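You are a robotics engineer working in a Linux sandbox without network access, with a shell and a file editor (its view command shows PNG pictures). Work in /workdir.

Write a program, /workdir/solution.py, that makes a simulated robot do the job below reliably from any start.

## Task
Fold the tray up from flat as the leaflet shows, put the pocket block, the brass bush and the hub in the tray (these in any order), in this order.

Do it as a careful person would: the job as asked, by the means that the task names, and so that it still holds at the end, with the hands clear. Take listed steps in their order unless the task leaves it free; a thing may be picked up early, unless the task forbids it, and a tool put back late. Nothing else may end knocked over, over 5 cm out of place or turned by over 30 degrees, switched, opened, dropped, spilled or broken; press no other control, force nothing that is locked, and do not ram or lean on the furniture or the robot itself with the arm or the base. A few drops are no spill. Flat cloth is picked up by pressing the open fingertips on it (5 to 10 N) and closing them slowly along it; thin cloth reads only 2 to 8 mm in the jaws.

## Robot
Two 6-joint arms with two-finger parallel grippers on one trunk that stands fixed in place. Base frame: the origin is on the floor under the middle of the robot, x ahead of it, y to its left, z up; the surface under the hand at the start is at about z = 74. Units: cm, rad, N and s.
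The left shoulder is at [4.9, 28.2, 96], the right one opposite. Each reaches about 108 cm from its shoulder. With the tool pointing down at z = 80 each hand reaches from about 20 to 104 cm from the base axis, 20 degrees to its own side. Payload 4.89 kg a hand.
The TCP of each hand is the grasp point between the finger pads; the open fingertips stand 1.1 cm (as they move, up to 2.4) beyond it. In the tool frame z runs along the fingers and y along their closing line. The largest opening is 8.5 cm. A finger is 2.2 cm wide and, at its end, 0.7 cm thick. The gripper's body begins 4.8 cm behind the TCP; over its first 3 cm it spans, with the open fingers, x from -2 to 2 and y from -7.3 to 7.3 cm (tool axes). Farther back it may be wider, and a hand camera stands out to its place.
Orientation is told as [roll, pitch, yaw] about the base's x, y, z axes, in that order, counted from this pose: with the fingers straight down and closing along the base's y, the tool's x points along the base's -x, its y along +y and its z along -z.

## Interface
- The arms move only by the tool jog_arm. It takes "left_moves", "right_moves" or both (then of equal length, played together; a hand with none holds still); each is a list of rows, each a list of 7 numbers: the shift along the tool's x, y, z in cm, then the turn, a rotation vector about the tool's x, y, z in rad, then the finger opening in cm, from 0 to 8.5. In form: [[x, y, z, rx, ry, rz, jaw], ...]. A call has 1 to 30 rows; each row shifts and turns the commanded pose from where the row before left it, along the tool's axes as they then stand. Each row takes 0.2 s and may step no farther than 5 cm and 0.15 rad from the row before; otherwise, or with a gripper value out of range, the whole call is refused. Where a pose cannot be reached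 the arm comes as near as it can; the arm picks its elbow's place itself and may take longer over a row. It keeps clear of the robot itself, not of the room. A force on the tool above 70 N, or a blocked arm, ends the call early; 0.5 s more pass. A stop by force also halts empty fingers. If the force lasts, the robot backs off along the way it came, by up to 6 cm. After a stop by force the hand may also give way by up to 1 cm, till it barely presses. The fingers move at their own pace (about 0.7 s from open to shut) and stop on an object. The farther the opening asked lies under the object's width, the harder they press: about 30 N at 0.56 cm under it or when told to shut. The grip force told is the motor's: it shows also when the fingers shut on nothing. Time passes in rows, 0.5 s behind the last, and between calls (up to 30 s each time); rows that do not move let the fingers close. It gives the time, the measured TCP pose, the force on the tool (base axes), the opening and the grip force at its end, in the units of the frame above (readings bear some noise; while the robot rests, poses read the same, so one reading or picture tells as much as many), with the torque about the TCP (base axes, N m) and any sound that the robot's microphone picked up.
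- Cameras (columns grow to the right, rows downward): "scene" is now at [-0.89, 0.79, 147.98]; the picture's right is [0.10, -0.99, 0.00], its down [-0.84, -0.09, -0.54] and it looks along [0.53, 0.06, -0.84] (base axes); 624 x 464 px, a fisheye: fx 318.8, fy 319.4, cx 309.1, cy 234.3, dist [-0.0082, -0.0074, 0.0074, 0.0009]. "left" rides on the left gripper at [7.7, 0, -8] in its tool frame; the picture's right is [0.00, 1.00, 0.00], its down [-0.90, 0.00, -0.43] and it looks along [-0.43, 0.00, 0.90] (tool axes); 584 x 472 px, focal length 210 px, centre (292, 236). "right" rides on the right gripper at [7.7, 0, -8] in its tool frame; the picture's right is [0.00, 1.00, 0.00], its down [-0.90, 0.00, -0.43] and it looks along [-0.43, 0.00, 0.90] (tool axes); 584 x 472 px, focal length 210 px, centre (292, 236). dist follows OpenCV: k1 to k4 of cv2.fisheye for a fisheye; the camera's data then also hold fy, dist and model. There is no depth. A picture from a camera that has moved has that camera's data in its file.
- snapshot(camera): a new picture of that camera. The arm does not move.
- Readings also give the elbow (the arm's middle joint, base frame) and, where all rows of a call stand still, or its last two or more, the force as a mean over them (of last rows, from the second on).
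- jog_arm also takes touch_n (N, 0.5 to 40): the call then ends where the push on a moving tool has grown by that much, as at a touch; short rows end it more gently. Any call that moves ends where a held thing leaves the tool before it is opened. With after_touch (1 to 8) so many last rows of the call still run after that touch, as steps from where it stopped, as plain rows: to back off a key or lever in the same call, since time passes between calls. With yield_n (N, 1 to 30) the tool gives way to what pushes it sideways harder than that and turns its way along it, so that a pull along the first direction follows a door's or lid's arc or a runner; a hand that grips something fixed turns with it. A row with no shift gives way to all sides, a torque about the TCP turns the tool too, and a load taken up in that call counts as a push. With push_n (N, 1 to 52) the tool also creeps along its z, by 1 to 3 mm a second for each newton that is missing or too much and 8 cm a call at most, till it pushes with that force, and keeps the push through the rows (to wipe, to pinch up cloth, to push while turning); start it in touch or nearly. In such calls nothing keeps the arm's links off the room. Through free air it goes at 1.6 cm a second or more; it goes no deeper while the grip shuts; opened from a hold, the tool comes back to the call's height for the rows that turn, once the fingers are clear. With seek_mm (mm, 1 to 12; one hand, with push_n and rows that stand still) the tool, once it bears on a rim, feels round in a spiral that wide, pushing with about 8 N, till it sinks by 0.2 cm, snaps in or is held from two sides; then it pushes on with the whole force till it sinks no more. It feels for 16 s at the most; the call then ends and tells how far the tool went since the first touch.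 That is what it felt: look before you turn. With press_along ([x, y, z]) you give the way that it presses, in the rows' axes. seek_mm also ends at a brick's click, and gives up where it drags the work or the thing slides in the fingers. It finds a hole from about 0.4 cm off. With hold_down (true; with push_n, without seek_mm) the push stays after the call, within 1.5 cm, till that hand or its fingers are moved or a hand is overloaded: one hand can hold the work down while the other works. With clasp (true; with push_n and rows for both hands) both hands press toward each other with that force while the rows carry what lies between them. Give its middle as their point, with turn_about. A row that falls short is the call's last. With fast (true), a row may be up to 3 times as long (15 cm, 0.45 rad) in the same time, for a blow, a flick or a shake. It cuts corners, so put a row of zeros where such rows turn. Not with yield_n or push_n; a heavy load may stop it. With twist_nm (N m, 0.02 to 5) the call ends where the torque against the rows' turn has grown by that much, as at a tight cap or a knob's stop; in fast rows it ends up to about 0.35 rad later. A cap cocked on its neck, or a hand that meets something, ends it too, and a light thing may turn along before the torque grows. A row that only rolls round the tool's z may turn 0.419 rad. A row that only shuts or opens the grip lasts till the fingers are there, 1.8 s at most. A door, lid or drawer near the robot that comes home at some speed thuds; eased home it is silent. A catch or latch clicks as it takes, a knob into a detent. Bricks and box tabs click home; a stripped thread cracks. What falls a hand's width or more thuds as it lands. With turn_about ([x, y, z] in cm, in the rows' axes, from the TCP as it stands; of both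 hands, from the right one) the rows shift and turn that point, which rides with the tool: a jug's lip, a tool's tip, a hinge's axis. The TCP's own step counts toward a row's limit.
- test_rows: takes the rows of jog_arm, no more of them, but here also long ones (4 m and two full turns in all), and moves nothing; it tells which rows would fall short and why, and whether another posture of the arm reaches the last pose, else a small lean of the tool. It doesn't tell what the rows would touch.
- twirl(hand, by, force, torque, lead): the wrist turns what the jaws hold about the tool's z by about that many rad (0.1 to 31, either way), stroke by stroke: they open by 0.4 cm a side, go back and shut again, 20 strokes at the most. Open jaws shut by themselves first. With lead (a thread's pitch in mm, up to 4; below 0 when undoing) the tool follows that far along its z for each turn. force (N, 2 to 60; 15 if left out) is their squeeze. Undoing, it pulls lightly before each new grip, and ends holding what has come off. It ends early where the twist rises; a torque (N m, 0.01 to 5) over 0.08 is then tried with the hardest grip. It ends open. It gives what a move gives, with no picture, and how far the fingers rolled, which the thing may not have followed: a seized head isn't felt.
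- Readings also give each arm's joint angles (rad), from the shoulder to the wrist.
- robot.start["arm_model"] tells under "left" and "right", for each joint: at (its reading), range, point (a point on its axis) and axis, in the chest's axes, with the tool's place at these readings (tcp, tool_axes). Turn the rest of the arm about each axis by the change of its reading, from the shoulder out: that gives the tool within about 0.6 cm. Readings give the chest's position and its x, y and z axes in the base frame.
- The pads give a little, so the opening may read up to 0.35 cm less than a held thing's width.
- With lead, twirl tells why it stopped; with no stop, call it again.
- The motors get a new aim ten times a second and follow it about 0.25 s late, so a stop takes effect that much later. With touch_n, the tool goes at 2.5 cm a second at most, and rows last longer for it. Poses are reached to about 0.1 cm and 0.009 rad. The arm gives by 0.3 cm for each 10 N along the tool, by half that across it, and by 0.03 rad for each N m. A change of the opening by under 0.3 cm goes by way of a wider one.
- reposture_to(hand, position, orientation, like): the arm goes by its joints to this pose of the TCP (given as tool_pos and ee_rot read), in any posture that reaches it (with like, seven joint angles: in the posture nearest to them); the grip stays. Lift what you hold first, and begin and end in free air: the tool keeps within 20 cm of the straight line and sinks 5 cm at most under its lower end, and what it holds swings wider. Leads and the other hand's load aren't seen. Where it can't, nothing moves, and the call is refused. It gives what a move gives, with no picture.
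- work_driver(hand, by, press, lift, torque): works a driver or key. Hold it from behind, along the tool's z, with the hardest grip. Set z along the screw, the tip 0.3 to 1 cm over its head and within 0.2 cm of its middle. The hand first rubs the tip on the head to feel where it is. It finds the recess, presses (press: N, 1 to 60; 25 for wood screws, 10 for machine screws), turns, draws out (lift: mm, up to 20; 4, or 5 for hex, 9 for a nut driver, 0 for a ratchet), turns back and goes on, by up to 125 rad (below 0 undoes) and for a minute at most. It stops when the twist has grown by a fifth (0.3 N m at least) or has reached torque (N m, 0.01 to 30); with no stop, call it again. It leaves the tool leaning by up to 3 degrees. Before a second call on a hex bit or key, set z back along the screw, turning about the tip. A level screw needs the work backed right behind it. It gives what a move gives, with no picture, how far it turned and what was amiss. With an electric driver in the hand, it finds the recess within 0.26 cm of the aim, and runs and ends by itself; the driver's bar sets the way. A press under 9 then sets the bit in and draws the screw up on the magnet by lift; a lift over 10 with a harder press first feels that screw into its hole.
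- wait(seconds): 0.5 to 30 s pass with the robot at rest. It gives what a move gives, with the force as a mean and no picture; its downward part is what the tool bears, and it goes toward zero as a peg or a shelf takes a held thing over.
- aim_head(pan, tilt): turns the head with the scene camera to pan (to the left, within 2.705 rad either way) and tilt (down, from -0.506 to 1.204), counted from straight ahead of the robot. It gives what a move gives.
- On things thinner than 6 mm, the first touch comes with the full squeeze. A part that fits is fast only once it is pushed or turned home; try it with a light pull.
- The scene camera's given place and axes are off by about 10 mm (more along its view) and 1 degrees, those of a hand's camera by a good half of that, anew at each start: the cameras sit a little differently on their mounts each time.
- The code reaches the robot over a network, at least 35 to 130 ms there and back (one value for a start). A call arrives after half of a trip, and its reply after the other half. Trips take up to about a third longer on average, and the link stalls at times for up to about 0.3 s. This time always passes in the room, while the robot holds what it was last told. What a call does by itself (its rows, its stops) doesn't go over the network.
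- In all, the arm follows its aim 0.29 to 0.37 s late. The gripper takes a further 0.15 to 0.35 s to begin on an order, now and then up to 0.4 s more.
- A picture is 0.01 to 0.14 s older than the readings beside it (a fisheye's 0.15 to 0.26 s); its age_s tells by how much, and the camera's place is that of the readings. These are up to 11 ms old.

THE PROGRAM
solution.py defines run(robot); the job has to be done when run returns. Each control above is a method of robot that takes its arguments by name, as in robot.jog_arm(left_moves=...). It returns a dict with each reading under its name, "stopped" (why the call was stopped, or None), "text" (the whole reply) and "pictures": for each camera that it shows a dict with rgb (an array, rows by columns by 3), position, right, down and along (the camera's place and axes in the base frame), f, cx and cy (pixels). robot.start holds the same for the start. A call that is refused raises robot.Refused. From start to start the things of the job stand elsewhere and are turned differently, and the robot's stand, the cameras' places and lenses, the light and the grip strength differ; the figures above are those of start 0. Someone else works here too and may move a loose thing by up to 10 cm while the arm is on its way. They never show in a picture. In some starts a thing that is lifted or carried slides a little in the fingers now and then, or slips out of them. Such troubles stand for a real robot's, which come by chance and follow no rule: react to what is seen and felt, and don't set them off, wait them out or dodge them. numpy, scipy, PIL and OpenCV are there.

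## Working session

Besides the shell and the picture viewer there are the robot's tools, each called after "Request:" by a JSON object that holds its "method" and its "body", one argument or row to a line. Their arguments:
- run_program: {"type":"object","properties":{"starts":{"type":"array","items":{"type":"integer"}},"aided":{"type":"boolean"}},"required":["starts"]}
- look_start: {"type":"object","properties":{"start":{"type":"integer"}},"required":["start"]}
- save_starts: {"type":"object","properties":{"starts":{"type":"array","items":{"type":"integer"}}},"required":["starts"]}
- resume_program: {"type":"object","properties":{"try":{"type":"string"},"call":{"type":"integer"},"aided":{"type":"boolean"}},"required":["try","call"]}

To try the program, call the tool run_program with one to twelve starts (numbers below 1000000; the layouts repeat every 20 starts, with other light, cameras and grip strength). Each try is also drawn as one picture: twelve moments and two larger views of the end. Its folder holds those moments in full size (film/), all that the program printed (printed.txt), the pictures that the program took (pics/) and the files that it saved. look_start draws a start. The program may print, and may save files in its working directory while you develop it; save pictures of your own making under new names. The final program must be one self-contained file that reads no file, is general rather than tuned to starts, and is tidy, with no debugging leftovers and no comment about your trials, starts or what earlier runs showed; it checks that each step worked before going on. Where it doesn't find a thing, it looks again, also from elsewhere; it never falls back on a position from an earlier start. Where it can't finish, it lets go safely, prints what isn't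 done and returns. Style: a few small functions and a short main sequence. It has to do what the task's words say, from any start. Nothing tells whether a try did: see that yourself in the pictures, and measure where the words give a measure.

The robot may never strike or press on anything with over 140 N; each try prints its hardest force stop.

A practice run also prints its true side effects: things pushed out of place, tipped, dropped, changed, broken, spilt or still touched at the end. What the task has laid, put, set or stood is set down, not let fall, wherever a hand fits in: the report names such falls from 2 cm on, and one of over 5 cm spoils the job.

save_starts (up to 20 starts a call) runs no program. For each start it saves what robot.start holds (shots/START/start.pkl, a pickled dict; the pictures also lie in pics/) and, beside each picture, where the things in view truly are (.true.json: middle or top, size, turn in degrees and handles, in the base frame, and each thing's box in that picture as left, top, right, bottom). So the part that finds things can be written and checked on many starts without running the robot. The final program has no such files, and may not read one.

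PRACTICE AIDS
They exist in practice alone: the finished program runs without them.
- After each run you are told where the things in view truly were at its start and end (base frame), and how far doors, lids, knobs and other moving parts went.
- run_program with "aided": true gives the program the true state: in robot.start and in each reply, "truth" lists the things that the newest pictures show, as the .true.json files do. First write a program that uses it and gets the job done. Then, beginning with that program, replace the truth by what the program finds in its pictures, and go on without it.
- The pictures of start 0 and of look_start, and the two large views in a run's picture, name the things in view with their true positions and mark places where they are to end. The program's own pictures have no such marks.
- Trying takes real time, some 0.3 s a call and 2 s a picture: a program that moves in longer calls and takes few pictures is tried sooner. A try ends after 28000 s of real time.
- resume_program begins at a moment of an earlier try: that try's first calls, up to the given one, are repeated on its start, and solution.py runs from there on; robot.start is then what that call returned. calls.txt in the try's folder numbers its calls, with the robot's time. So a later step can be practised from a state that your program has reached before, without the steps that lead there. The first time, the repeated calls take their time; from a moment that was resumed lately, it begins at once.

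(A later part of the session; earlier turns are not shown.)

```bash
cd /workdir; ls; ls src dev; wc -l src/* dev/*; cat src/a_base.py
```

```text
dev
mine
pics
runs
shots
solution.py
src
start0
truth_tab.py
dev:
data.py
fold1.py
fold2.py
fold3.py
lib0.py
lib1.py
mont.py
truths.py
v1.py
vt.py

src:
a_base.py
b_see.py
c_fold.py
t1.py
t2.py
z_aid.py
  173 src/a_base.py
  272 src/b_see.py
  190 src/c_fold.py
   43 src/t1.py
   12 src/t2.py
   33 src/z_aid.py
    5 dev/data.py
  106 dev/fold1.py
   43 dev/fold2.py
   64 dev/fold3.py
   30 dev/lib0.py
   74 dev/lib1.py
   13 dev/mont.py
   17 dev/truths.py
   14 dev/v1.py
   22 dev/vt.py
 1111 total
"""Fold a one-piece card tray up from flat, then put a block, a bush and a hub in it.

Lengths are in cm and angles in degrees. The tray's frame lies on the table under the middle
of its floor: X points away from the robot, Y along the tray to the left, Z up.
"""
import cv2
import numpy as np
from scipy.optimize import least_squares
from scipy.spatial.transform import Rotation

HANDS = ("left", "right")
SIDE = {"left": 1, "right": -1}
OTHER = {"left": "right", "right": "left"}
DOWN = np.diag([-1.0, 1.0, -1.0])
UP = np.array([0.0, 0.0, 1.0])
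LEVEL = np.eye(3)
HALF_FINGER = 1.1
CLEAR = 15.0  # fingertip height for looking and for travel


class Trouble(Exception):
    """A step did not go as it should."""


def sind(angle):
    return np.sin(np.radians(angle))


def cosd(angle):
    return np.cos(np.radians(angle))


def rot(axis, angle):
    return Rotation.from_euler(axis, angle, degrees=True).as_matrix()


def finger_reach(jaw):
    """How far the fingertips stand beyond the TCP at this opening."""
    return np.interp(jaw, [0, 2.07, 4, 5.46, 7.06, 8.5], [2.38, 2.40, 2.25, 2.01, 1.61, 1.08])


def between(*keys, n=5):
    """n even steps from each key to the next."""
    keys = np.array(keys, float)
    return [a + (b - a) * i / n for a, b in zip(keys, keys[1:]) for i in range(1, n + 1)]


# ---------------------------------------------------------------- the arms

class Arms:
    """Drives the hands through poses (position, rotation, opening) given in the base frame."""

    def __init__(self, robot):
        self.robot = robot
        self.reply = robot.start
        self.aim = {hand: (*self.pose(hand), min(self.width(hand), 8.5)) for hand in HANDS}
        self.heard = []

    def pose(self, hand):
        turn = Rotation.from_euler("xyz", self.reply[hand + "_ee_rot"]).as_matrix()
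        return np.array(self.reply[hand + "_tool_pos"], float), turn @ DOWN

    def force(self, hand):
        return np.array(self.reply[hand + "_ft_force"], float)

    def width(self, hand):
        return max(self.reply[hand + "_width"], 0.0)

    def fingertip(self, hand):
        position, turn = self.pose(hand)
        return position + turn[:, 2] * finger_reach(self.width(hand))

    def shifted(self, hand, shift, jaw=None):
        position, turn, opening = self.aim[hand]
        return position + shift, turn, opening if jaw is None else jaw

    def plan(self, paths, step, rows):
        """Cut the hands' paths into equally many short steps."""
        track = {hand: [self.aim[hand]] for hand in paths}
        for k in range(max(map(len, paths.values()))):
            legs = {}
            for hand, path in paths.items():
                start, goal = track[hand][-1], path[min(k, len(path) - 1)]
                legs[hand] = (start, goal[0] - start[0],
                              Rotation.from_matrix(start[1].T @ goal[1]).as_rotvec(), goal[2])
            n = int(np.ceil(max(max(np.linalg.norm(shift) / step, np.linalg.norm(turn) / 0.14, rows)
                                for _, shift, turn, _ in legs.values())))
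            for hand, (start, shift, turn, jaw) in legs.items():
                track[hand] += [(start[0] + shift * i / n,
                                 start[1] @ Rotation.from_rotvec(turn * i / n).as_matrix(), jaw)
                                for i in range(1, n + 1)]
        return {hand: poses[1:] for hand, poses in track.items()}

    def jog(self, track, **options):
        """One call through these short steps; returns why it stopped early, if it did."""
        moves = {}
        for hand, poses in track.items():
            moves[hand + "_moves"] = [
                [*map(float, a[1].T @ (b[0] - a[0])),
                 *map(float, Rotation.from_matrix(a[1].T @ b[1]).as_rotvec()), float(b[2])]
                for a, b in zip([self.aim[hand]] + poses, poses)]
        self.reply = self.robot.jog_arm(**moves, **options)
        self.heard += [line for line in self.reply["text"].splitlines() if line.startswith("heard")]
        for hand, poses in track.items():
            self.aim[hand] = poses[-1]
        if self.reply["stopped"]:
            self.aim = {hand: (*self.pose(hand), self.aim[hand][2]) for hand in HANDS}
        return self.reply["stopped"]

    def move(self, paths, step=4.0, rows=1, carrying=False):
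        """Follow a pose or a list of poses with each hand named."""
        paths = {hand: path if isinstance(path, list) else [path] for hand, path in paths.items()}
        idle = {hand: [self.aim[hand]] for hand in HANDS if hand not in paths}
        track = self.plan(paths, step, rows)
        stops = 0
        while any(track.values()):
            stopped = self.jog({hand: poses[:30] for hand, poses in track.items()})
            if not stopped:
                track = {hand: poses[30:] for hand, poses in track.items()}
                continue
            stops += 1
            if carrying or "left the tool" not in stopped or stops > 4:
                raise Trouble(stopped)
            # Card sliding out between the fingers ends a call too, and a hand that holds the
            # tray down loses its pressure by that: restore it and carry on from the same row.
            row = int(stopped.split("row")[1].split()[0])
            rest = {hand: poses[min(row, len(poses)) - 1:] for hand, poses in track.items()}
            track = self.plan({**idle, **rest}, step, 1)

    def travel(self, paths, carrying=False):
        """Move through free air, then take out what error the last pose was reached with."""
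        paths = {hand: path if isinstance(path, list) else [path] for hand, path in paths.items()}
        self.move({hand: path + path[-1:] for hand, path in paths.items()}, carrying=carrying)
        for hand, path in paths.items():
            position, turn = self.pose(hand)
            if np.linalg.norm(position - path[-1][0]) > 1.0:
                self.aim[hand] = (position, turn, path[-1][2])
                raise Trouble(f"the {hand} hand did not get where it was sent")
            self.aim[hand] = (position, *path[-1][1:])

    def touch(self, hand, shift, force):
        """Creep along until something pushes back; tells whether something did."""
        track = self.plan({hand: [self.shifted(hand, shift)]}, 0.2, 1)
        return self.jog(track, touch_n=force)

    def lean_on(self, hand, wanted):
        """Adjust a hand that is in contact until it feels the wanted force."""
        for _ in range(2):
            error = np.clip((self.force(hand) - wanted) / [40, 40, 24], -1, 1)
            self.move({hand: [self.shifted(hand, error)] * 4})


class Frame:
    """A place and a heading on the table."""

    def __init__(self, origin, yaw):
        self.origin, self.yaw = np.array(origin, float), yaw

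    @property
    def axes(self):
        return rot("z", self.yaw)

    def world(self, point):
        return self.origin + np.asarray(point, float) @ self.axes.T

    def local(self, point):
        return (np.asarray(point, float) - self.origin) @ self.axes

    def tip(self, point, turn=LEVEL, jaw=0.0, spot=(0, 0)):
        """The pose that puts a spot (tool x, y) of the fingertips' end at a point."""
        turn = self.axes @ turn @ DOWN
        return self.world(point) - turn @ [*spot, finger_reach(jaw)], turn, jaw
```

```bash
cd /workdir; cat src/b_see.py
```

```text
# ---------------------------------------------------------------- seeing

TABLE_COLOUR = np.array([100.0, 120.0, 146.0])
CARD = 0.3  # thickness
FLAT, PRISED, STOOD, CREASED, SPRUNG, SHUT = END_STATES = (
    (0, 0, 0), (0, 0, 22), (48, 2, 22), (52, 55, 22), (52, 55, 64), (90, 90, 90))


class View:
    """A picture with its camera, its colours balanced on the table top."""

    def __init__(self, picture, table, mount=np.zeros(6)):
        self.picture, self.mount = picture, mount
        self.axes = np.array([picture[name] for name in ("right", "down", "along")], float).T
        self.focal = np.array([picture["f"], picture.get("fy", picture["f"])])
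        self.centre = np.array([picture["cx"], picture["cy"]])
        self.fisheye = np.array(picture["dist"], float) if "dist" in picture else None
        rgb = cv2.GaussianBlur(picture["rgb"].astype(np.float32), (0, 0), 0.7)
        self.rgb = rgb * (TABLE_COLOUR / self.table_colour(rgb, table)).astype(np.float32)
        red, green, blue = np.moveaxis(np.log(self.rgb + 8), 2, 0)
        self.warmth, self.yellowness = red - blue, 2 * green - red - blue
        self.light = self.rgb.mean(axis=2) / TABLE_COLOUR.mean()
        self.table = (self.warmth < -0.17) & (self.light > 0.35)
        self.card = (self.warmth > 0.17) & (self.light > 0.2)

    def table_colour(self, rgb, table):
        """The bluest widespread colour where the picture shows the work area."""
        x, y = np.meshgrid(np.arange(35, 95, 0.5), np.arange(-65, 65, 0.5))
        pixels = self.project(np.stack([x, y, np.full(x.shape, table)], -1).reshape(-1, 3))
        column, row = pixels[self.shows(pixels)].astype(int).T
        colours = rgb[row, column]
        colours = colours[colours.mean(axis=1) > 60] + 1
        if len(colours) < 100:
            return TABLE_COLOUR
        warmth = np.log(colours[:, 0] / colours[:, 2])
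        return np.median(colours[np.abs(warmth - np.percentile(warmth, 20)) < 0.08], axis=0)

    def place(self, mount=None):
        """The camera's position and axes, corrected for how it really sits on its mount."""
        mount = self.mount if mount is None else mount
        return (self.picture["position"] + self.axes @ mount[:3],
                self.axes @ cv2.Rodrigues(np.radians(mount[3:]))[0])

    def project(self, points, mount=None):
        position, axes = self.place(mount)
        seen = (points - position) @ axes
        flat = seen[:, :2] / np.maximum(seen[:, 2:], 0.5)
        if self.fisheye is not None:
            flat = cv2.fisheye.distortPoints(flat[None], np.eye(3), self.fisheye)[0]
        return flat * self.focal + self.centre

    def ground(self, pixels, height):
        """Where the rays through these pixels reach that height."""
        flat = (np.array(pixels, float).reshape(-1, 2) - self.centre) / self.focal
        if self.fisheye is not None:
            flat = cv2.fisheye.undistortPoints(flat[None], np.eye(3), self.fisheye)[0]
        position, axes = self.place()
        rays = np.column_stack([flat, np.ones(len(flat))]) @ axes.T
        return position + rays * ((height - position[2]) / np.minimum(rays[:, 2], -0.05))[:, None]

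    def shows(self, pixels, margin=1):
        return ((pixels > margin) & (pixels < np.array(self.light.shape[::-1]) - 1 - margin)).all(axis=1)

    def paint(self, solids):
        """The silhouette of some convex solids, each given by its corners."""
        mask = np.zeros(self.light.shape, np.uint8)
        pixels = np.clip(self.project(np.vstack(solids)), -3000, 3000)
        for corners in np.split(pixels, np.cumsum([len(solid) for solid in solids])[:-1]):
            cv2.fillConvexPoly(mask, cv2.convexHull(np.round(corners * 16).astype(np.int32)), 1, shift=4)
        return mask


def climb(score, start, steps, halvings):
    """Raise a score by trying steps of shrinking size along each coordinate."""
    best, top = np.array(start, float), score(np.array(start, float))
    for size in 0.5 ** np.arange(halvings + 1):
        for _ in range(12):
            tries = [best + sign * size * step for step in np.diag(steps) for sign in (-1, 1)]
            scores = [score(point) for point in tries]
            if max(scores) <= top:
                break
            best, top = tries[int(np.argmax(scores))], max(scores)
    return best, top


def slab(outline, flip=(1, 1)):
    return np.array([[x * flip[0], y * flip[1], z] for x, y in outline for z in (0, CARD)])


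def strip(near, far):
    """A panel across the tray's end, from (half width, Y) to (half width, Y)."""
    return [(near[0], near[1]), (far[0], far[1]), (-far[0], far[1]), (-near[0], near[1])]


def blank():
    """The panels as they lie flat, each with the hinges (name, axis, point) that carry it."""
    panels = [(slab(strip((6.17, -10.85), (6.17, 10.85))), [])]
    ear = [(6.46, 10.5), (11.02, 10.5), (10.77, 13.87), (9.5, 16.3), (6.46, 16.3)]
    for d in (-1, 1):
        wall = (("wall", d), [0, -d, 0], [6.17 * d, 0, CARD / 2])
        panels.append((slab([(6.17, -10.5), (11.2, -10.5), (11.2, 10.5), (6.17, 10.5)], (d, 1)), [wall]))
        panels += [(slab(ear, (d, s)), [(("ear", d, s), [s, 0, 0], [0, 10.5 * s, CARD / 2]), wall])
                   for s in (-1, 1)]
    for s in (-1, 1):
        hinges = []
        for name, near, far in (("outer", (6.31, 10.85), (6.31, 16.06)), ("top", (5.88, 15.95), (5.88, 16.6)),
                                ("inner", (5.88, 16.6), (5.61, 21.55))):
            hinges = [((name, s), [s, 0, 0], [0, near[1] * s, CARD / 2])] + hinges
            panels.append((slab(strip(near, far), (1, s)), hinges))
    return panels


class Tray(Frame):
    """Where the tray lies and how far each of its hinges is folded."""
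    PANELS = blank()
    HINGES = [hinges[0][0] for _, hinges in PANELS[1:]]

    def __init__(self, origin, yaw):
        super().__init__(origin, yaw)
        self.angle = dict.fromkeys(self.HINGES, 0.0)

    @property
    def state(self):
        return np.array([*self.origin[:2], self.yaw, *self.angle.values()])

    @state.setter
    def state(self, state):
        self.origin[:2], self.yaw = state[:2], state[2]
        self.angle.update(zip(self.HINGES, state[3:]))

    def solids(self, state):
        angle = dict(zip(self.HINGES, np.radians(state[3:])))
        axes = cv2.Rodrigues(UP * np.radians(state[2]))[0]
        solids = []
        for corners, hinges in self.PANELS:
            for name, axis, point in hinges:
                corners = (corners - point) @ cv2.Rodrigues(np.multiply(axis, angle[name]))[0].T + point
            solids.append(corners @ axes.T + [state[0], state[1], self.origin[2]])
        return solids

    def match(self, view):
        """A score of states: the card that their silhouette covers, less the table that it covers."""
        evidence = view.card.astype(np.float32) - view.table
        return lambda state: cv2.sumElems(evidence * view.paint(self.solids(state)))[0]

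    def slide(self, view):
        """Shift and turn the model onto the card in a picture."""
        score, angles = self.match(view), self.state[3:]
        place, _ = climb(lambda place: score([*place, *angles]), self.state[:3], (3, 3, 6), 3)
        self.state = [*place, *angles]

    def recognise(self, view, s):
        """Pick the best fitting stage of folding for the walls and for the end on side s."""
        score = self.match(view)
        choices = [([("wall", d)], [[0], [20], [45], [78], [90]]) for d in (-1, 1)]
        choices += [([("ear", d, s)], [[0], [40], [88]]) for d in (-1, 1)]
        choices += [([("outer", s), ("top", s), ("inner", s)], END_STATES + ((25, 0, 22), (12, 0, 45)))]
        for hinges, stages in choices:
            states = np.tile(self.state, (len(stages) + 1, 1))
            states[1:, [3 + self.HINGES.index(hinge) for hinge in hinges]] = stages
            scores = np.array([score(state) for state in states])
            scores[0] += 40
            self.state = states[np.argmax(scores)]


def outline(view, solids, reach):
    """Find the card's edge against the table near the silhouette of the solids.

    Returns, for each sample of the silhouette where it is found, the two corners that the sample
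    lies between, its share of the way, the edge's pixel and its normal; then the number of
    samples at which the picture shows only card or only table.
    """
    mask, pixels = view.paint(solids), view.project(np.vstack(solids))
    samples, first = [], 0
    for solid in solids:
        corners = pixels[first:first + len(solid)]
        hull = first + cv2.convexHull(corners.astype(np.float32), returnPoints=False).ravel()
        for a, b in zip(hull, np.roll(hull, -1)):
            n = int(min(np.linalg.norm(pixels[b] - pixels[a]), 600) / 4)
            samples += [(a, b, (i + 0.5) / n) for i in range(n if n > 1 else 0)]
        first += len(solid)
    a, b, share = np.array(samples).T
    a, b, share = a.astype(int), b.astype(int), share[:, None]
    points = view.project(np.vstack(solids)[a] * (1 - share) + np.vstack(solids)[b] * share)
    normals = (pixels[b] - pixels[a]) @ [[0, -1], [1, 0]]
    normals /= np.linalg.norm(normals, axis=1, keepdims=True)
    lines = (points[:, None] + normals[:, None] * np.arange(-reach - 3, reach + 4)[:, None]).astype(np.float32)

    def along(image):
        return cv2.remap(image.astype(np.float32), lines[..., 0], lines[..., 1], cv2.INTER_LINEAR)

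    free = (along(mask)[:, reach + 5:reach + 9].max(axis=1) < 0.5) & view.shows(points, reach + 3)
    card, table = along(view.card) > 0.5, along(view.table) > 0.5
    redness = along(view.rgb[..., 0] - view.rgb[..., 2])
    drop = redness[:, 1:-5] + redness[:, 2:-4] - redness[:, 4:-2] - redness[:, 5:-1]
    valid = card[:, :-6] & table[:, 6:]
    best = np.clip(np.argmax(drop * valid, axis=1), 1, 2 * reach - 1)
    rows = np.arange(len(best))
    before, peak, after = (drop[rows, best + k] for k in (-1, 0, 1))
    offset = best - reach + np.clip((after - before) / np.maximum(4 * peak - 2 * before - 2 * after, 1), -1, 1)
    found = free & valid[rows, best]
    missed = np.count_nonzero(free & ~found & (card.all(axis=1) | table.all(axis=1)))
    edges = points + normals * offset[:, None]
    return [values[found] for values in (a, b, share, edges, normals)], missed


def misfit(view, corners, samples, mount=None):
    """How many pixels the model's silhouette lies outside the edge that was found."""
    a, b, share, edges, normals = samples
    points = view.project(corners[a] * (1 - share) + corners[b] * share, mount)
    return ((points - edges) * normals).sum(axis=1)


def fit_tray(tray, view):
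    """Refine the tray's state on the edges in a picture; returns how well they then agree."""
    start = tray.state
    settled = (start[3:] < 3) | (start[3:] > 84)
    doubt = np.array([1.0, 1.0, 2.0, *np.where(settled, 1.0, 5.0)])
    for reach in (10, 5, 3):
        samples, missed = outline(view, tray.solids(tray.state), reach)

        def errors(state):
            pixels = misfit(view, np.vstack(tray.solids(state)), samples)
            return np.concatenate([0.5 * pixels, (state - start) / doubt])
        tray.state = least_squares(errors, tray.state, loss="soft_l1", f_scale=0.5, x_scale=doubt, max_nfev=8).x
    good = np.count_nonzero(np.abs(misfit(view, np.vstack(tray.solids(tray.state)), samples)) < 1.5)
    return good / max(len(samples[0]) + missed, 100)


def calibrate(tray, views):
    """Fit the flat blank's place and each hand camera's mount to pictures from several sides."""
    doubt = np.array([3, 3, 3] + 2 * [0.6, 0.6, 0.6, 0.7, 0.7, 0.7])
    start = np.concatenate([tray.state[:3], np.zeros(12)])
    values, flat = start, np.zeros(len(tray.HINGES))

    def mounts(values):
        return dict(zip(HANDS, values[3:].reshape(2, 6)))

    for reach in (24, 12, 5, 3):
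        solids = tray.solids([*values[:3], *flat])
        found = [(hand, view, outline(view, solids, reach)[0]) for hand, view in views]

        def errors(values):
            corners = np.vstack(tray.solids([*values[:3], *flat]))
            pixels = [misfit(view, corners, samples, mounts(values)[hand]) for hand, view, samples in found]
            return np.concatenate(pixels + [(values - start) / doubt])
        values = least_squares(errors, values, loss="soft_l1", x_scale=doubt, max_nfev=12).x
        for hand, view in views:
            view.mount = mounts(values)[hand]
    tray.state = [*values[:3], *flat]
    return mounts(values)


def find_blank(view, table):
    """The flat blank, if the picture shows all of it."""
    count, labels = cv2.connectedComponents(view.card.astype(np.uint8))
    best = None
    for label in np.flatnonzero(np.bincount(labels.ravel()) > 800)[1:]:
        rim = max(cv2.findContours((labels == label).astype(np.uint8), cv2.RETR_EXTERNAL,
                                   cv2.CHAIN_APPROX_NONE)[0], key=len)
        shape = cv2.moments(view.ground(rim, table)[:, :2].astype(np.float32))
        if not 500 < shape["m00"] < 1100:
            continue
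        length = np.degrees(np.arctan2(2 * shape["mu11"], shape["mu20"] - shape["mu02"])) / 2
        tray = Tray([shape["m10"] / shape["m00"], shape["m01"] / shape["m00"], table], length % 180 - 90)
        tray.slide(view)
        filled = tray.match(view)(tray.state) / view.paint(tray.solids(tray.state)).sum()
        if filled > (best[0] if best else 0.75):
            best = filled, tray
```

```bash
cd /workdir; cat src/c_fold.py; cat src/z_aid.py; cat src/t1.py
```

```text
# ---------------------------------------------------------------- folding

def crosswise(hand):
    """The tool turned to close across the tray, its camera toward the hand's own end."""
    return rot("z", -90 * SIDE[hand])


def post(tray, hand, jaw=0.0):
    """Where a hand waits and looks down on its half of the tray."""
    return tray.tip([3, 12 * SIDE[hand], CLEAR], jaw=jaw)


def withdraw(arms, tray, hand):
    """Lift a hand straight out of the work and take it to its post."""
    rise = max(CLEAR - 3 - tray.local(arms.fingertip(hand))[2], 0)
    arms.move({hand: [arms.shifted(hand, UP * min(rise, 2.5)), arms.shifted(hand, UP * rise)]}, rows=2)
    arms.travel({hand: post(tray, hand)})


def hold_floor(arms, tray, hand, spot, brace=(0, 0), load=30):
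    """Pin the floor to the table with shut fingers that lean out of the other hand's way."""
    lean, edge = rot("x", -28 * SIDE[hand]), (0, 0.5 * SIDE[hand])
    arms.travel({hand: [tray.tip([*spot, z], lean, 0, edge) for z in (10, 1.5)]})
    arms.move({hand: tray.tip([*spot, -0.5], lean, 0, edge)}, rows=5)
    arms.lean_on(hand, tray.axes @ [-brace[0], -brace[1], load])


def hold_ears(arms, tray, hand):
    """Press lightly on the two folded ears at the hand's end, which stands both walls upright."""
    def at(jaw, z):
        return tray.tip([0, 10.7 * SIDE[hand], z], crosswise(hand), jaw)
    arms.travel({hand: [at(8.5, 11), at(8.5, 6.2)]})
    arms.move({hand: [at(8.5, 5.2), at(7.8, 4.95), at(7.1, 4.7), at(6.4, 4.45), at(5.8, 4.35)]}, rows=3)
    show(arms, tray, hand, "ears0")
    arms.move({hand: at(6.5, 4.5)}, rows=4)
    show(arms, tray, hand, "ears1")


def prise(arms, hand, at, outward, length, push, angle):
    """Lift a flat panel by friction on its edge; it stays up far enough for a fingertip.

    at(u, z) is the pose with the finger's face u outside the hinge and its tip at height z.
    """
    arms.travel({hand: [at(length + 0.9, z) for z in (11, 1.0)]})
    for force in (push, push + 3, push + 6):
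        arms.move({hand: at(length + 0.8, -0.12)}, rows=3)
        u = length - force / 35
        arms.move({hand: [at(length + 0.1, -0.12), at(u, -0.12)]}, rows=3)
        n0 = arms.force(hand) @ outward
        u += np.clip((arms.force(hand) @ outward - force) / 28, -0.4, 0.4)
        arms.move({hand: at(u, -0.12)}, rows=2)
        n1 = arms.force(hand) @ outward; nz = arms.force(hand)[2]
        arms.move({hand: [at(u * cosd(a), (u + 0.15) * sind(a)) for a in np.linspace(0, angle, 6)[1:]]})
        bearing = arms.force(hand) @ (outward * cosd(angle) + UP * sind(angle))
        print(f"prise {n0:.1f} {n1:.1f} z {nz:.1f} u {u-length:.2f} rad {bearing:.1f}")
        back = [at(length * cosd(a) + 0.5, length * sind(a)) for a in (angle - 8, angle - 20)]
        arms.move({hand: back + [at(length + 0.5, 1.5), at(length + 0.45, 0.65)]})
        if bearing > 4:
            return
    raise Trouble("the card's edge slipped off the finger")


def fold_wall(arms, tray, hand, d):
    """Fold the front (d = -1) or back (d = 1) wall far past upright, as it springs back."""
    def at(u, z, y=0):
        return tray.tip([d * (6.17 + u), y * SIDE[hand], z], spot=(HALF_FINGER * d, 0))

    def behind(angle, y):
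        return at(3.9 * cosd(angle), 3.9 * sind(angle), y)

    if tray.angle["wall", d] < 12:
        prise(arms, hand, at, d * tray.axes[:, 0], 5.05, 15, 50)
    else:
        arms.travel({hand: [at(5.7, 11), at(5.7, 0.8)]})
    arms.move({hand: [at(5.05 * cosd(a) + 0.15 * sind(a) - 0.25, 5.05 * sind(a) - 1.1)
                      for a in range(20, 86, 5)]})
    arms.move({hand: [behind(a, np.interp(a, [90, 115], [0, 6])) for a in np.linspace(90, 134, 12)]})
    arms.robot.wait(seconds=10)
    arms.move({hand: [behind(a, 6) for a in range(134, 59, -10)] + [at(2.5, 9, 6)]})


def fold_ears(arms, tray, hand):
    """Sweep the two ears at the hand's end into the tray, again well past square."""
    s = SIDE[hand]

    def behind(d, angle, z=1.5):
        along = np.array([-d * sind(angle), s * cosd(angle)])
        ahead = np.array([-d * cosd(angle), -s * sind(angle)])
        finger = 0.15 + np.abs(ahead) @ [HALF_FINGER, 0.65]
        return tray.tip([*([6.6 * d, 10.5 * s] + 4 * along - finger * ahead), z])

    for d in (-1, 1):
        if tray.angle["ear", d, s] < 55:
            arms.travel({hand: [tray.tip([10 * d, 14.3 * s, z]) for z in (8, 1.5)]})
            arms.move({hand: [behind(d, a) for a in np.linspace(-10, 150, 24)]}, step=0.9)
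            arms.robot.wait(seconds=10)
            arms.move({hand: [behind(d, a) for a in np.linspace(150, 55, 10)] + [behind(d, 55, 8)]})


def on_flap(outer, top, inner, r, off=0.15):
    """The point (outward from the floor's end, up) at r along the end flap's inner wall.

    outer and top are the angles of the first two hinges, inner is the inner wall's own slope,
    and off is the distance from its middle toward the side that fingers push on.
    """
    return np.array([5.1 * cosd(outer) + 0.65 * cosd(outer + top) + r * cosd(inner) + off * sind(inner),
                     5.1 * sind(outer) + 0.65 * sind(outer + top) + r * sind(inner) - off * cosd(inner) + 0.15])


def stand_flap(arms, tray, hand):
    """Raise the end flap against the ears; let go, it stays about half way up."""
    s = SIDE[hand]

    def at(u, z):
        return tray.tip([0, s * (16.6 + u), z], crosswise(hand), spot=(-HALF_FINGER, 0))

    def under(outer, top, inner):
        u, z = (on_flap(outer, top, inner, 4.8) - [0.15, 1.2] if inner < 90
                else on_flap(outer, top, inner, 3.6, 0.05))
        return at(u - 5.75, z)

    if tray.angle["inner", s] < 12:
        prise(arms, hand, at, s * tray.axes[:, 1], 4.9, 13, 58)
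    else:
        arms.travel({hand: [at(5.7, 11), at(5.7, 0.8)]})
    keys = [(0, 0, 24), (8, 5, 52), (45, 5, 90), (90, 8, 133)]
    arms.move({hand: [under(*key) for key in between(*keys)]}, rows=2)
    show(arms, tray, hand, "stood", (-1.1, 0)); peek(arms, "stand")
    arms.robot.wait(seconds=10)
    arms.move({hand: [under(*key) for key in between(keys[3], keys[2])] + [at(0, 8)]})


def crease_flap(arms, tray, hand):
    """Roll the flap over the ears, pressing close to its top strip so that this hinge gives."""
    s = SIDE[hand]

    def at(point, lean=0):
        turn = rot("x", -s * lean) @ crosswise(hand)
        return tray.tip([0, s * (10.85 + point[0]), point[1]], turn, spot=(-HALF_FINGER, 0))

    def on(outer, top, inner, lean=0, push=0):
        return at(on_flap(outer, top, inner, 1.2, 0.15 - push), lean)

    keys = [(40, 3, 65, 30, 0), (65, 5, 93, 15, 0), (90, 8, 124, 0, 0.1),
            (90, 25, 150, 0, 0.35), (90, 50, 180, 0, 0.4)]
    arms.travel({hand: [at([9.5, 13]), at([9.5, 7], 15), at([7.5, 6], 30)]})
    arms.move({hand: [on(*key) for key in [keys[0]] + between(*keys)]})
    for top, depth, lean in ((70, 0.5, 0), (90, 0.7, 0), (100, 0.7, -10)):
        arms.move({hand: at(on_flap(90, top, 180 - lean, 1.2) - [0, depth], lean)}, rows=4)
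        show(arms, tray, hand, f"crease{top}", (-1.1, 0))
    peek(arms, "pressed")
    arms.robot.wait(seconds=3)
    arms.move({hand: [on(89, 90, 200), on(80, 65, 175), on(60, 50, 145), at([3, 9])]}, rows=2)


def tuck_flap(arms, tray, hand):
    """Hook the inner wall down with one finger, then pinch it home against the outer wall."""
    s = SIDE[hand]

    def at(u, z, jaw):
        return tray.tip([0, s * (10.85 + u), z], jaw=jaw, spot=(0, -s * jaw / 2))

    keys = [(40, 50, 115), (55, 55, 140), (85, 80, 200)]
    arms.travel({hand: at(2, 11, 6.5)})
    peek(arms, "creased")
    arms.move({hand: [at(*on_flap(*key, 3.4), 6.5) for key in [keys[0]] + between(*keys)]})
    u, z = on_flap(90, 80, 203, 3.4)
    arms.move({hand: [at(u, z, jaw) for jaw in (5.8, 5.0, 0.2 - u)]}, rows=2)
    for u, z in ((-3.45, 3.5), (-2.95, 2.8), (-2.9, 1.7), (-2.9, 0.6),
                 (-2.3, 0.6), (-1.7, 0.65), (-1.2, 0.7), (-0.7, 0.7)):
        arms.move({hand: at(u, z, 0.15 - u)}, rows=3)
        if u in (-2.95, -1.7, -0.7): show(arms, tray, hand, f"tuck{u}", (0, -s * arms.width(hand) / 2))
    arms.move({hand: arms.shifted(hand, 0, 0.0)}, rows=4)
    show(arms, tray, hand, "shut"); peek(arms, "shut")
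    home = 0.6 < arms.width(hand) < 1.3
    arms.move({hand: [arms.shifted(hand, 0, 1.3), arms.shifted(hand, 0, 4.0),
                      arms.shifted(hand, 8 * UP, 4.0)]}, rows=4)
    return home


def seat_flap(arms, tray, hand):
    """Press the end wall's top until its tabs click into the slots; tells whether they did."""
    def at(z):
        return tray.tip([0, 10.3 * SIDE[hand], z], crosswise(hand))
    arms.travel({hand: [at(9), at(6.2)]})
    arms.move({hand: [at(z) for z in (5.2, 4.9, 4.6, 4.3, 4.0)]}, rows=3)
    show(arms, tray, hand, "seat"); print(arms.heard); arms.heard.clear()
    arms.move({hand: at(9)}, rows=3)


import pickle
SHORT={'front wall':('wall',-1),'back wall':('wall',1),'left front ear':('ear',-1,1),'left back ear':('ear',1,1),'right front ear':('ear',-1,-1),'right back ear':('ear',1,-1),'left outer wall':('outer',1),'left wall top':('top',1),'left inner wall':('inner',1),'right outer wall':('outer',-1),'right wall top':('top',-1),'right inner wall':('inner',-1)}
TRUE={}; LOG=[]
def things(r):
    tr=r.get('truth',[]); return {t['name']:t for t in (tr if isinstance(tr,list) else tr['things'])}
def abbr(k): return ''.join(w[0] for w in k.split())
def tell(tag,T):
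    t=T.get('tray',{})
    print('##',tag,*t.get('centre',[])[:2],t.get('yaw'),' '.join(f"{abbr(k)}={T['tray '+k]['now']:.0f}" for k in SHORT if 'tray '+k in T and abs(T['tray '+k]['now'])>0.9))
def snap(arms,cam,tag):
    r=arms.robot.snapshot(camera=cam); T=things(r); TRUE.update(T)
    LOG.append(dict(tag=tag,cam=cam,pic=r['pictures'][cam],truth=T,pose={h:arms.pose(h) for h in HANDS},width={h:arms.width(h) for h in HANDS}))
    return T
def peek(arms,tag):
    if PEEK: tell(tag,things(arms.robot.snapshot(camera='scene')))
def show(arms,f,h,tag,off=(0,0)):
    p,R=arms.pose(h); pc,Rc,j=arms.aim[h]; o=np.array([off[0],off[1],finger_reach(arms.width(h))])
    fm=lambda v,d: ' '.join(f'{x:.{d}f}' for x in v)
    print(tag,h[0],'cmd',fm(f.local(pc+Rc@o),2),'| tip',fm(f.local(p+R@o),2),'| F',fm(arms.force(h)@f.axes,0),'| w',arms.width(h))
_jog=Arms.jog
def jog(self,track,**o):
    before={h:self.force(h)[2] for h in HANDS}
    s=_jog(self,track,**o)
    if s and not o and 'left the tool' not in s: print('STOP',s)
    L=[l for l in self.reply['text'].split('\n') if not l.startswith(('left_','right_','time','chest','head','heard','stopped')) and 'joints allow' not in l]
    if L: print('NOTE',self.reply['time'],L)
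    return s
Arms.jog=jog
def true_tray(tray):
    t=TRUE['tray']; tray.origin[:2]=t['centre'][:2]; tray.yaw=(t['yaw']+180)%180-90
    for k,v in SHORT.items():
        if 'tray '+k in TRUE: tray.angle[v if t['yaw']<0 else (v[0],*[-x for x in v[1:]])]=TRUE['tray '+k]['now']
PEEK=False
def look(arms,tray,hand,tag):
    T=snap(arms,hand,tag); true_tray(tray)
    if tag not in('v1','v2','v3','held'): tell(tag,T)
def run(robot):
    import sys,io; out=sys.stdout; sys.stdout=open('trace.txt','w')
    np.set_printoptions(suppress=True,precision=2)
    try: main(robot)
    except Trouble as e: print('TROUBLE',e)
    finally: sys.stdout.close(); sys.stdout=out; print(open('trace.txt').read().split('\n')[-2]); pickle.dump(LOG,open('log.pkl','wb'))
def need(ok,what):
    if not ok: raise Trouble(what)
def main(robot):
    arms=Arms(robot); TRUE.update(things(robot.start))
    robot.aim_head(pan=0.0,tilt=0.9); snap(arms,'scene','scene')
    tray=Frame([0,0,74],0); tray.angle={v:0 for v in SHORT.values()}; true_tray(tray); A=tray.angle
    arms.travel({h:post(tray,h) for h in HANDS})
    for h in HANDS: look(arms,tray,h,'v1')
    arms.travel({h:tray.tip([0,12*SIDE[h],CLEAR],crosswise(h)) for h in HANDS})
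    for h in HANDS: look(arms,tray,h,'v2')
    arms.travel({h:tray.tip([4,14*SIDE[h],8],rot('z',20*SIDE[h])) for h in HANDS})
    for h in HANDS: look(arms,tray,h,'v3')
    arms.travel({h:post(tray,h) for h in HANDS})
    for d in (-1,1):
        h='left' if d*tray.yaw>0 or (tray.yaw==0 and d<0) else 'right'; k=OTHER[h]
        hold_floor(arms,tray,k,(-3*d,SIDE[k]),(6*d,0)); look(arms,tray,h,'held')
        fold_wall(arms,tray,h,d); withdraw(arms,tray,h); look(arms,tray,h,'wall'); withdraw(arms,tray,k)
        need(A['wall',d]>70,'wall')
    for h in HANDS:
        k=OTHER[h]
        hold_floor(arms,tray,k,(0,2.5*SIDE[k]),load=20); look(arms,tray,h,'held')
        fold_ears(arms,tray,h); withdraw(arms,tray,h); look(arms,tray,h,'ears'); withdraw(arms,tray,k)
    for h in HANDS:
        k=OTHER[h]; s=SIDE[h]
        hold_floor(arms,tray,k,(0,2.5*SIDE[k]),(0,4*SIDE[h])); look(arms,tray,h,'held')
        stand_flap(arms,tray,h); withdraw(arms,tray,h); look(arms,tray,h,'stood')
        if h=='left':
            withdraw(arms,tray,k); hold_ears(arms,tray,k); look(arms,tray,h,'steady')
        crease_flap(arms,tray,h); withdraw(arms,tray,h); look(arms,tray,h,'creased')
        print('home',tuck_flap(arms,tray,h)); withdraw(arms,tray,h); look(arms,tray,h,'tucked')
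        need(A['outer',s]>80,'tuck')
        seat_flap(arms,tray,h); withdraw(arms,tray,h); withdraw(arms,tray,k); look(arms,tray,h,'seated')
    snap(arms,'scene','end')
```

```bash
cd /workdir; for f in dev/data.py dev/vt.py dev/v1.py dev/truths.py dev/mont.py; do echo "# $f"; cat $f; done
```

```text
# dev/data.py
import pickle,glob,numpy as np
def logs(pat='02[89]*'):
    return {f.split('/')[-2]:pickle.load(open(f,'rb')) for f in sorted(glob.glob(f'/workdir/runs/{pat}/log.pkl'))}
def starts():
    return {s:pickle.load(open(f'/workdir/shots/{s}/start.pkl','rb')) for s in range(20)}
# dev/vt.py
import sys,time; sys.path.insert(0,'/workdir/dev')
from data import *
np.set_printoptions(suppress=True,precision=2,linewidth=200)
exec(open('/workdir/src/a_base.py').read()+open('/workdir/src/b_see.py').read())
SHORT={'front wall':('wall',-1),'back wall':('wall',1),'left front ear':('ear',-1,1),'left back ear':('ear',1,1),'right front ear':('ear',-1,-1),'right back ear':('ear',1,-1),'left outer wall':('outer',1),'left wall top':('top',1),'left inner wall':('inner',1),'right outer wall':('outer',-1),'right wall top':('top',-1),'right inner wall':('inner',-1)}
def true_state(T):
    t=T['tray']; tr=Tray([*t['centre'][:2],74],(t['yaw']+180)%180-90)
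    for k in tr.angle: tr.angle[k]=np.nan
    pts=[]
    for k,v in SHORT.items():
        v=v if t['yaw']<0 else (v[0],*[-x for x in v[1:]])
        if 'tray '+k in T:
            tr.angle[v]=T['tray '+k]['now']
            if v[0] in('outer','top','inner'): pts.append(tr.local(T['tray '+k]['centre'])[:2])
    if len(pts)>3 and min(p[1] for p in pts)<0<max(p[1] for p in pts):
        P=np.array(pts+[[0,0]]); k,x0=np.polyfit(P[:,1],P[:,0],1); tr.yaw-=np.degrees(k); tr.origin+=tr.axes[:,0]*x0
    return tr
def overlay(view,tray):
    im=np.clip(view.rgb,0,255).astype(np.uint8)[...,::-1].copy(); im=cv2.resize(im,None,fx=2,fy=2,interpolation=cv2.INTER_CUBIC)
    for s in tray.solids(tray.state):
        h=cv2.convexHull(((view.project(s)*2+0.5)*16).astype(np.int32)); cv2.polylines(im,[h],True,(0,0,255),1,cv2.LINE_AA,4)
    return im
# dev/v1.py
exec(open('/workdir/dev/vt.py').read())
from truths import load
for s,st in starts().items():
    t0=time.time(); v=View(st['pictures']['scene'],74); tr=find_blank(v,74); T=true_state(load(s))
    print(s,None if tr is None else tr.state[:3]-T.state[:3],round(time.time()-t0,1),end=' | ')
print()
for run,log in logs().items():
    v=View(log[0]['pic'],74); tr=find_blank(v,74); T=true_state(log[0]['truth']); print(run,tr.state[:3]-T.state[:3]); s0=tr.state
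    for tags in (('v1','v2','v3'),('v1','v2'),):
        tr.state=s0; t0=time.time()
        views=[(e['cam'],View(e['pic'],74)) for e in log if e['tag'] in tags]
        m=calibrate(tr,views); c=np.vstack(tr.solids(tr.state))
        r=np.concatenate([misfit(v,c,outline(v,tr.solids(tr.state),3)[0]) for h,v in views])
        print('   ',len(tags),tr.state[:3]-T.state[:3],m['left'],m['right'],len(r),'%.2f %.2f'%(r.mean(),r.std()),round(time.time()-t0,1))
# dev/truths.py
import json,glob,numpy as np
def load(s):
    T={}
    for f in glob.glob(f'/workdir/shots/{s}/pics/*.true.json'):
        for t in json.load(open(f))['things']: T[t['name']]=t
    return T
if __name__=='__main__':
  for s in range(20):
    T=load(s); t=T.get('tray')
    if not t: print(s,'no tray',list(T)); continue
    psi=(t['yaw']+180)%180-90; c=np.array(t['centre'][:2]); a=np.radians(psi); R=np.array([[np.cos(a),-np.sin(a)],[np.sin(a),np.cos(a)]])
    o=f'{s:2d} c={c} psi={psi:4.0f} '
    for n in ('pocket block','brass bush','hub','tray leaflet'):
        if n in T: q=R.T@(np.array(T[n]['centre'][:2])-c); o+=f"| {n.split()[-1][:4]} {q[0]:5.1f},{q[1]:5.1f} "+(f"y{(T[n]['yaw']-psi)%180:3.0f} " if n in('pocket block','tray leaflet') else '')
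        else: o+='| -- '
    print(o)
  print(load(0).get('tray leaflet'), {tuple(load(s)[n]['size']) for s in range(20) for n in ('pocket block','brass bush','hub') if n in load(s)})
# dev/mont.py
import sys,glob,cv2,numpy as np
run=sorted(glob.glob(f'runs/{sys.argv[1]}*'))[0]; fs=sorted(f for f in glob.glob(run+'/pics/*.png') if '/000_' not in f)
sel=sys.argv[2] if len(sys.argv)>2 else ':'
fs=[fs[i] for i in eval(sel)] if sel.startswith('[') else eval(f'fs[{sel}]')
cols=int(sys.argv[3]) if len(sys.argv)>3 else 3; sc=float(sys.argv[4]) if len(sys.argv)>4 else 0.8
ims=[]
for f in fs:
    im=cv2.imread(f)
    if 'scene' not in f: im=im[::-1,::-1]
    im=cv2.resize(im,(int(584*sc),int(472*sc)),interpolation=cv2.INTER_AREA if sc<1 else cv2.INTER_CUBIC); cv2.putText(im,f.split('/')[-1][:-4],(4,18),0,0.6,(0,255,255),2); ims.append(im)
while len(ims)%cols: ims.append(ims[0]*0)
cv2.imwrite('mine/m.png',np.vstack([np.hstack(ims[i:i+cols]) for i in range(0,len(ims),cols)]))
print(len(glob.glob(run+'/pics/*.png'))-3,'pictures')
```

```bash
cd /workdir; python - <<'E'
import re
p='src/b_see.py'; s=open(p).read()
s=s.replace("np.array(self.light.shape[::-1])","np.array(self.shape[::-1])").replace("np.zeros(self.light.shape, np.uint8)","np.zeros(self.shape, np.uint8)")
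s=s.replace("self.picture, self.mount = picture, mount\n","self.picture, self.mount, self.shape = picture, mount, picture[\"rgb\"].shape[:2]\n")
open(p,'w').write(s)
E
python dev/v1.py; ls start0/pics; ls runs | tail -12
```

```text
0 [ 0.8  -0.44  0.03] 0.1 | 1 [-0.51 -0.54 -0.27] 0.1 | 2 [-0.85 -0.55 -0.6 ] 0.1 | 3 [-0.18  1.57  0.88] 0.1 | 4 [-0.18 -0.44  0.55] 0.1 | 5 [-0.02  0.14 -0.21] 0.1 | 6 [ 0.43 -2.89  0.52] 0.1 | 7 [-0.15  1.04  0.64] 0.1 | 8 [ 0.57 -0.14  1.1 ] 0.1 | 9 [ 0.2  -0.18  1.15] 0.1 | 10 [-0.57 -0.32 -0.21] 0.1 | 11 [ 0.89  0.5  -0.41] 0.1 | 12 [ 0.35 -1.61 -0.61] 0.1 | 13 [ 1.28  0.27 -0.63] 0.1 | 14 [-1.21  0.09 -0.38] 0.1 | 15 [-0.21 -0.91  0.19] 0.1 | 16 [-1.65  0.88 -0.64] 0.2 | 17 [ 2.67  1.76 -1.05] 0.1 | 18 [ 1.41 -0.92  0.34] 0.2 | 19 [ 0.7  -2.19 -0.84] 0.1 | 
028_start0 [ 0.82 -0.44 -0.19]
    3 [ 0.07 -0.02  0.03] [ 0.55 -0.16  1.13 -0.45 -0.39 -0.17] [ 0.05 -0.34  0.2   0.09  0.34 -0.07] 1091 -0.10 0.77 2.0
    2 [ 0.06 -0.02 -0.02] [ 0.59 -0.15  1.16 -0.41 -0.48 -0.15] [ 0.08 -0.18  0.22  0.44  0.31 -0.  ] 760 -0.08 0.71 1.1
028_start14 [-1.51 -0.19 -0.04]
    3 [-0.01 -0.   -0.1 ] [ 0.12  0.5   0.13 -0.67  0.03  0.12] [-0.23 -0.45 -0.52 -0.82 -0.24  0.11] 947 -0.00 0.66 1.3
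    2 [-0.03  0.03 -0.17] [ 0.09  0.41  0.13 -0.78  0.01  0.16] [-0.1  -0.46 -0.55 -0.75 -0.37  0.14] 668 0.01 0.63 1.5
028_start8 [ 0.68 -0.16  1.17]
    3 [-0.03  0.   -0.02] [-0.    0.44  0.52 -0.42  0.64  0.15] [ 0.05 -0.1   0.04  0.02  0.04  0.31] 988 0.03 0.71 1.6
    2 [-0.06 -0.02 -0.03] [-0.04  0.41  0.51 -0.41  0.64  0.13] [ 0.13 -0.08  0.02  0.1  -0.04  0.33] 692 0.04 0.69 1.1
029_start10 [-0.74 -0.56 -0.06]
    3 [-0.04  0.03  0.05] [ 0.29  0.07 -0.13 -0.02 -0.01 -0.44] [-0.27  0.45 -0.32  0.18  0.3  -0.16] 1074 0.01 0.70 1.4
    2 [-0.08  0.    0.01] [ 0.2   0.09 -0.16  0.06  0.08 -0.38] [-0.16  0.45 -0.34  0.24  0.2  -0.17] 751 0.02 0.67 0.9
029_start12 [ 0.35 -1.55 -0.7 ]
    3 [ 0.1  -0.01 -0.13] [0.24 0.35 0.19 0.14 0.31 0.17] [-0.05 -0.    1.53 -0.04 -0.26 -0.48] 977 -0.02 0.73 1.4
    2 [ 0.08 -0.   -0.12] [0.19 0.48 0.18 0.39 0.38 0.15] [-0.04  0.01  1.53  0.02 -0.25 -0.45] 685 -0.01 0.68 1.0
029_start13 [ 1.28  0.3  -0.78]
    3 [ 0.01 -0.08 -0.21] [ 0.05  0.33  0.18 -0.19 -0.2   0.23] [-0.21  0.58  0.97 -0.04 -0.1   0.62] 933 -0.08 0.79 1.2
    2 [ 0.01 -0.08 -0.22] [ 0.09  0.33  0.19 -0.19 -0.25  0.2 ] [-0.24  0.58  0.99 -0.01 -0.06  0.68] 645 -0.08 0.76 1.0
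029_start14 [-1.49 -0.22 -0.1 ]
    3 [-0.01  0.   -0.11] [ 0.11  0.52  0.13 -0.63  0.04  0.14] [-0.22 -0.45 -0.52 -0.82 -0.26  0.11] 944 -0.00 0.67 1.0
    2 [-0.03  0.03 -0.19] [ 0.1   0.43  0.14 -0.73 -0.    0.18] [-0.1  -0.43 -0.54 -0.71 -0.38  0.15] 668 0.02 0.64 0.9
029_start7 [-0.18  0.92  0.67]
    3 [-0.04  0.02 -0.12] [ 0.64  0.43  0.15 -0.45  0.18  0.51] [-0.12 -0.12  0.54 -0.35  0.12  0.4 ] 884 -0.05 0.72 1.1
    2 [-0.06  0.02 -0.17] [ 0.67  0.42  0.18 -0.43  0.11  0.51] [-0.03  0.01  0.52 -0.08 -0.01  0.44] 607 -0.03 0.68 0.8
029_start8 [ 0.67 -0.16  1.14]
    3 [-0.04  0.01 -0.03] [ 0.    0.45  0.52 -0.37  0.63  0.17] [ 0.06 -0.11  0.04  0.    0.04  0.32] 981 0.03 0.70 2.9
    2 [-0.06 -0.01 -0.06] [-0.02  0.41  0.51 -0.4   0.62  0.15] [ 0.13 -0.09  0.02  0.09 -0.04  0.34] 689 0.04 0.67 1.4
000_left.json
000_left.png
000_right.json
000_right.png
000_scene.json
000_scene.png
027_start0
028_start0
028_start14
028_start8
029_start10
029_start12
029_start13
029_start14
029_start7
029_start8
030_start8
031_start8
```

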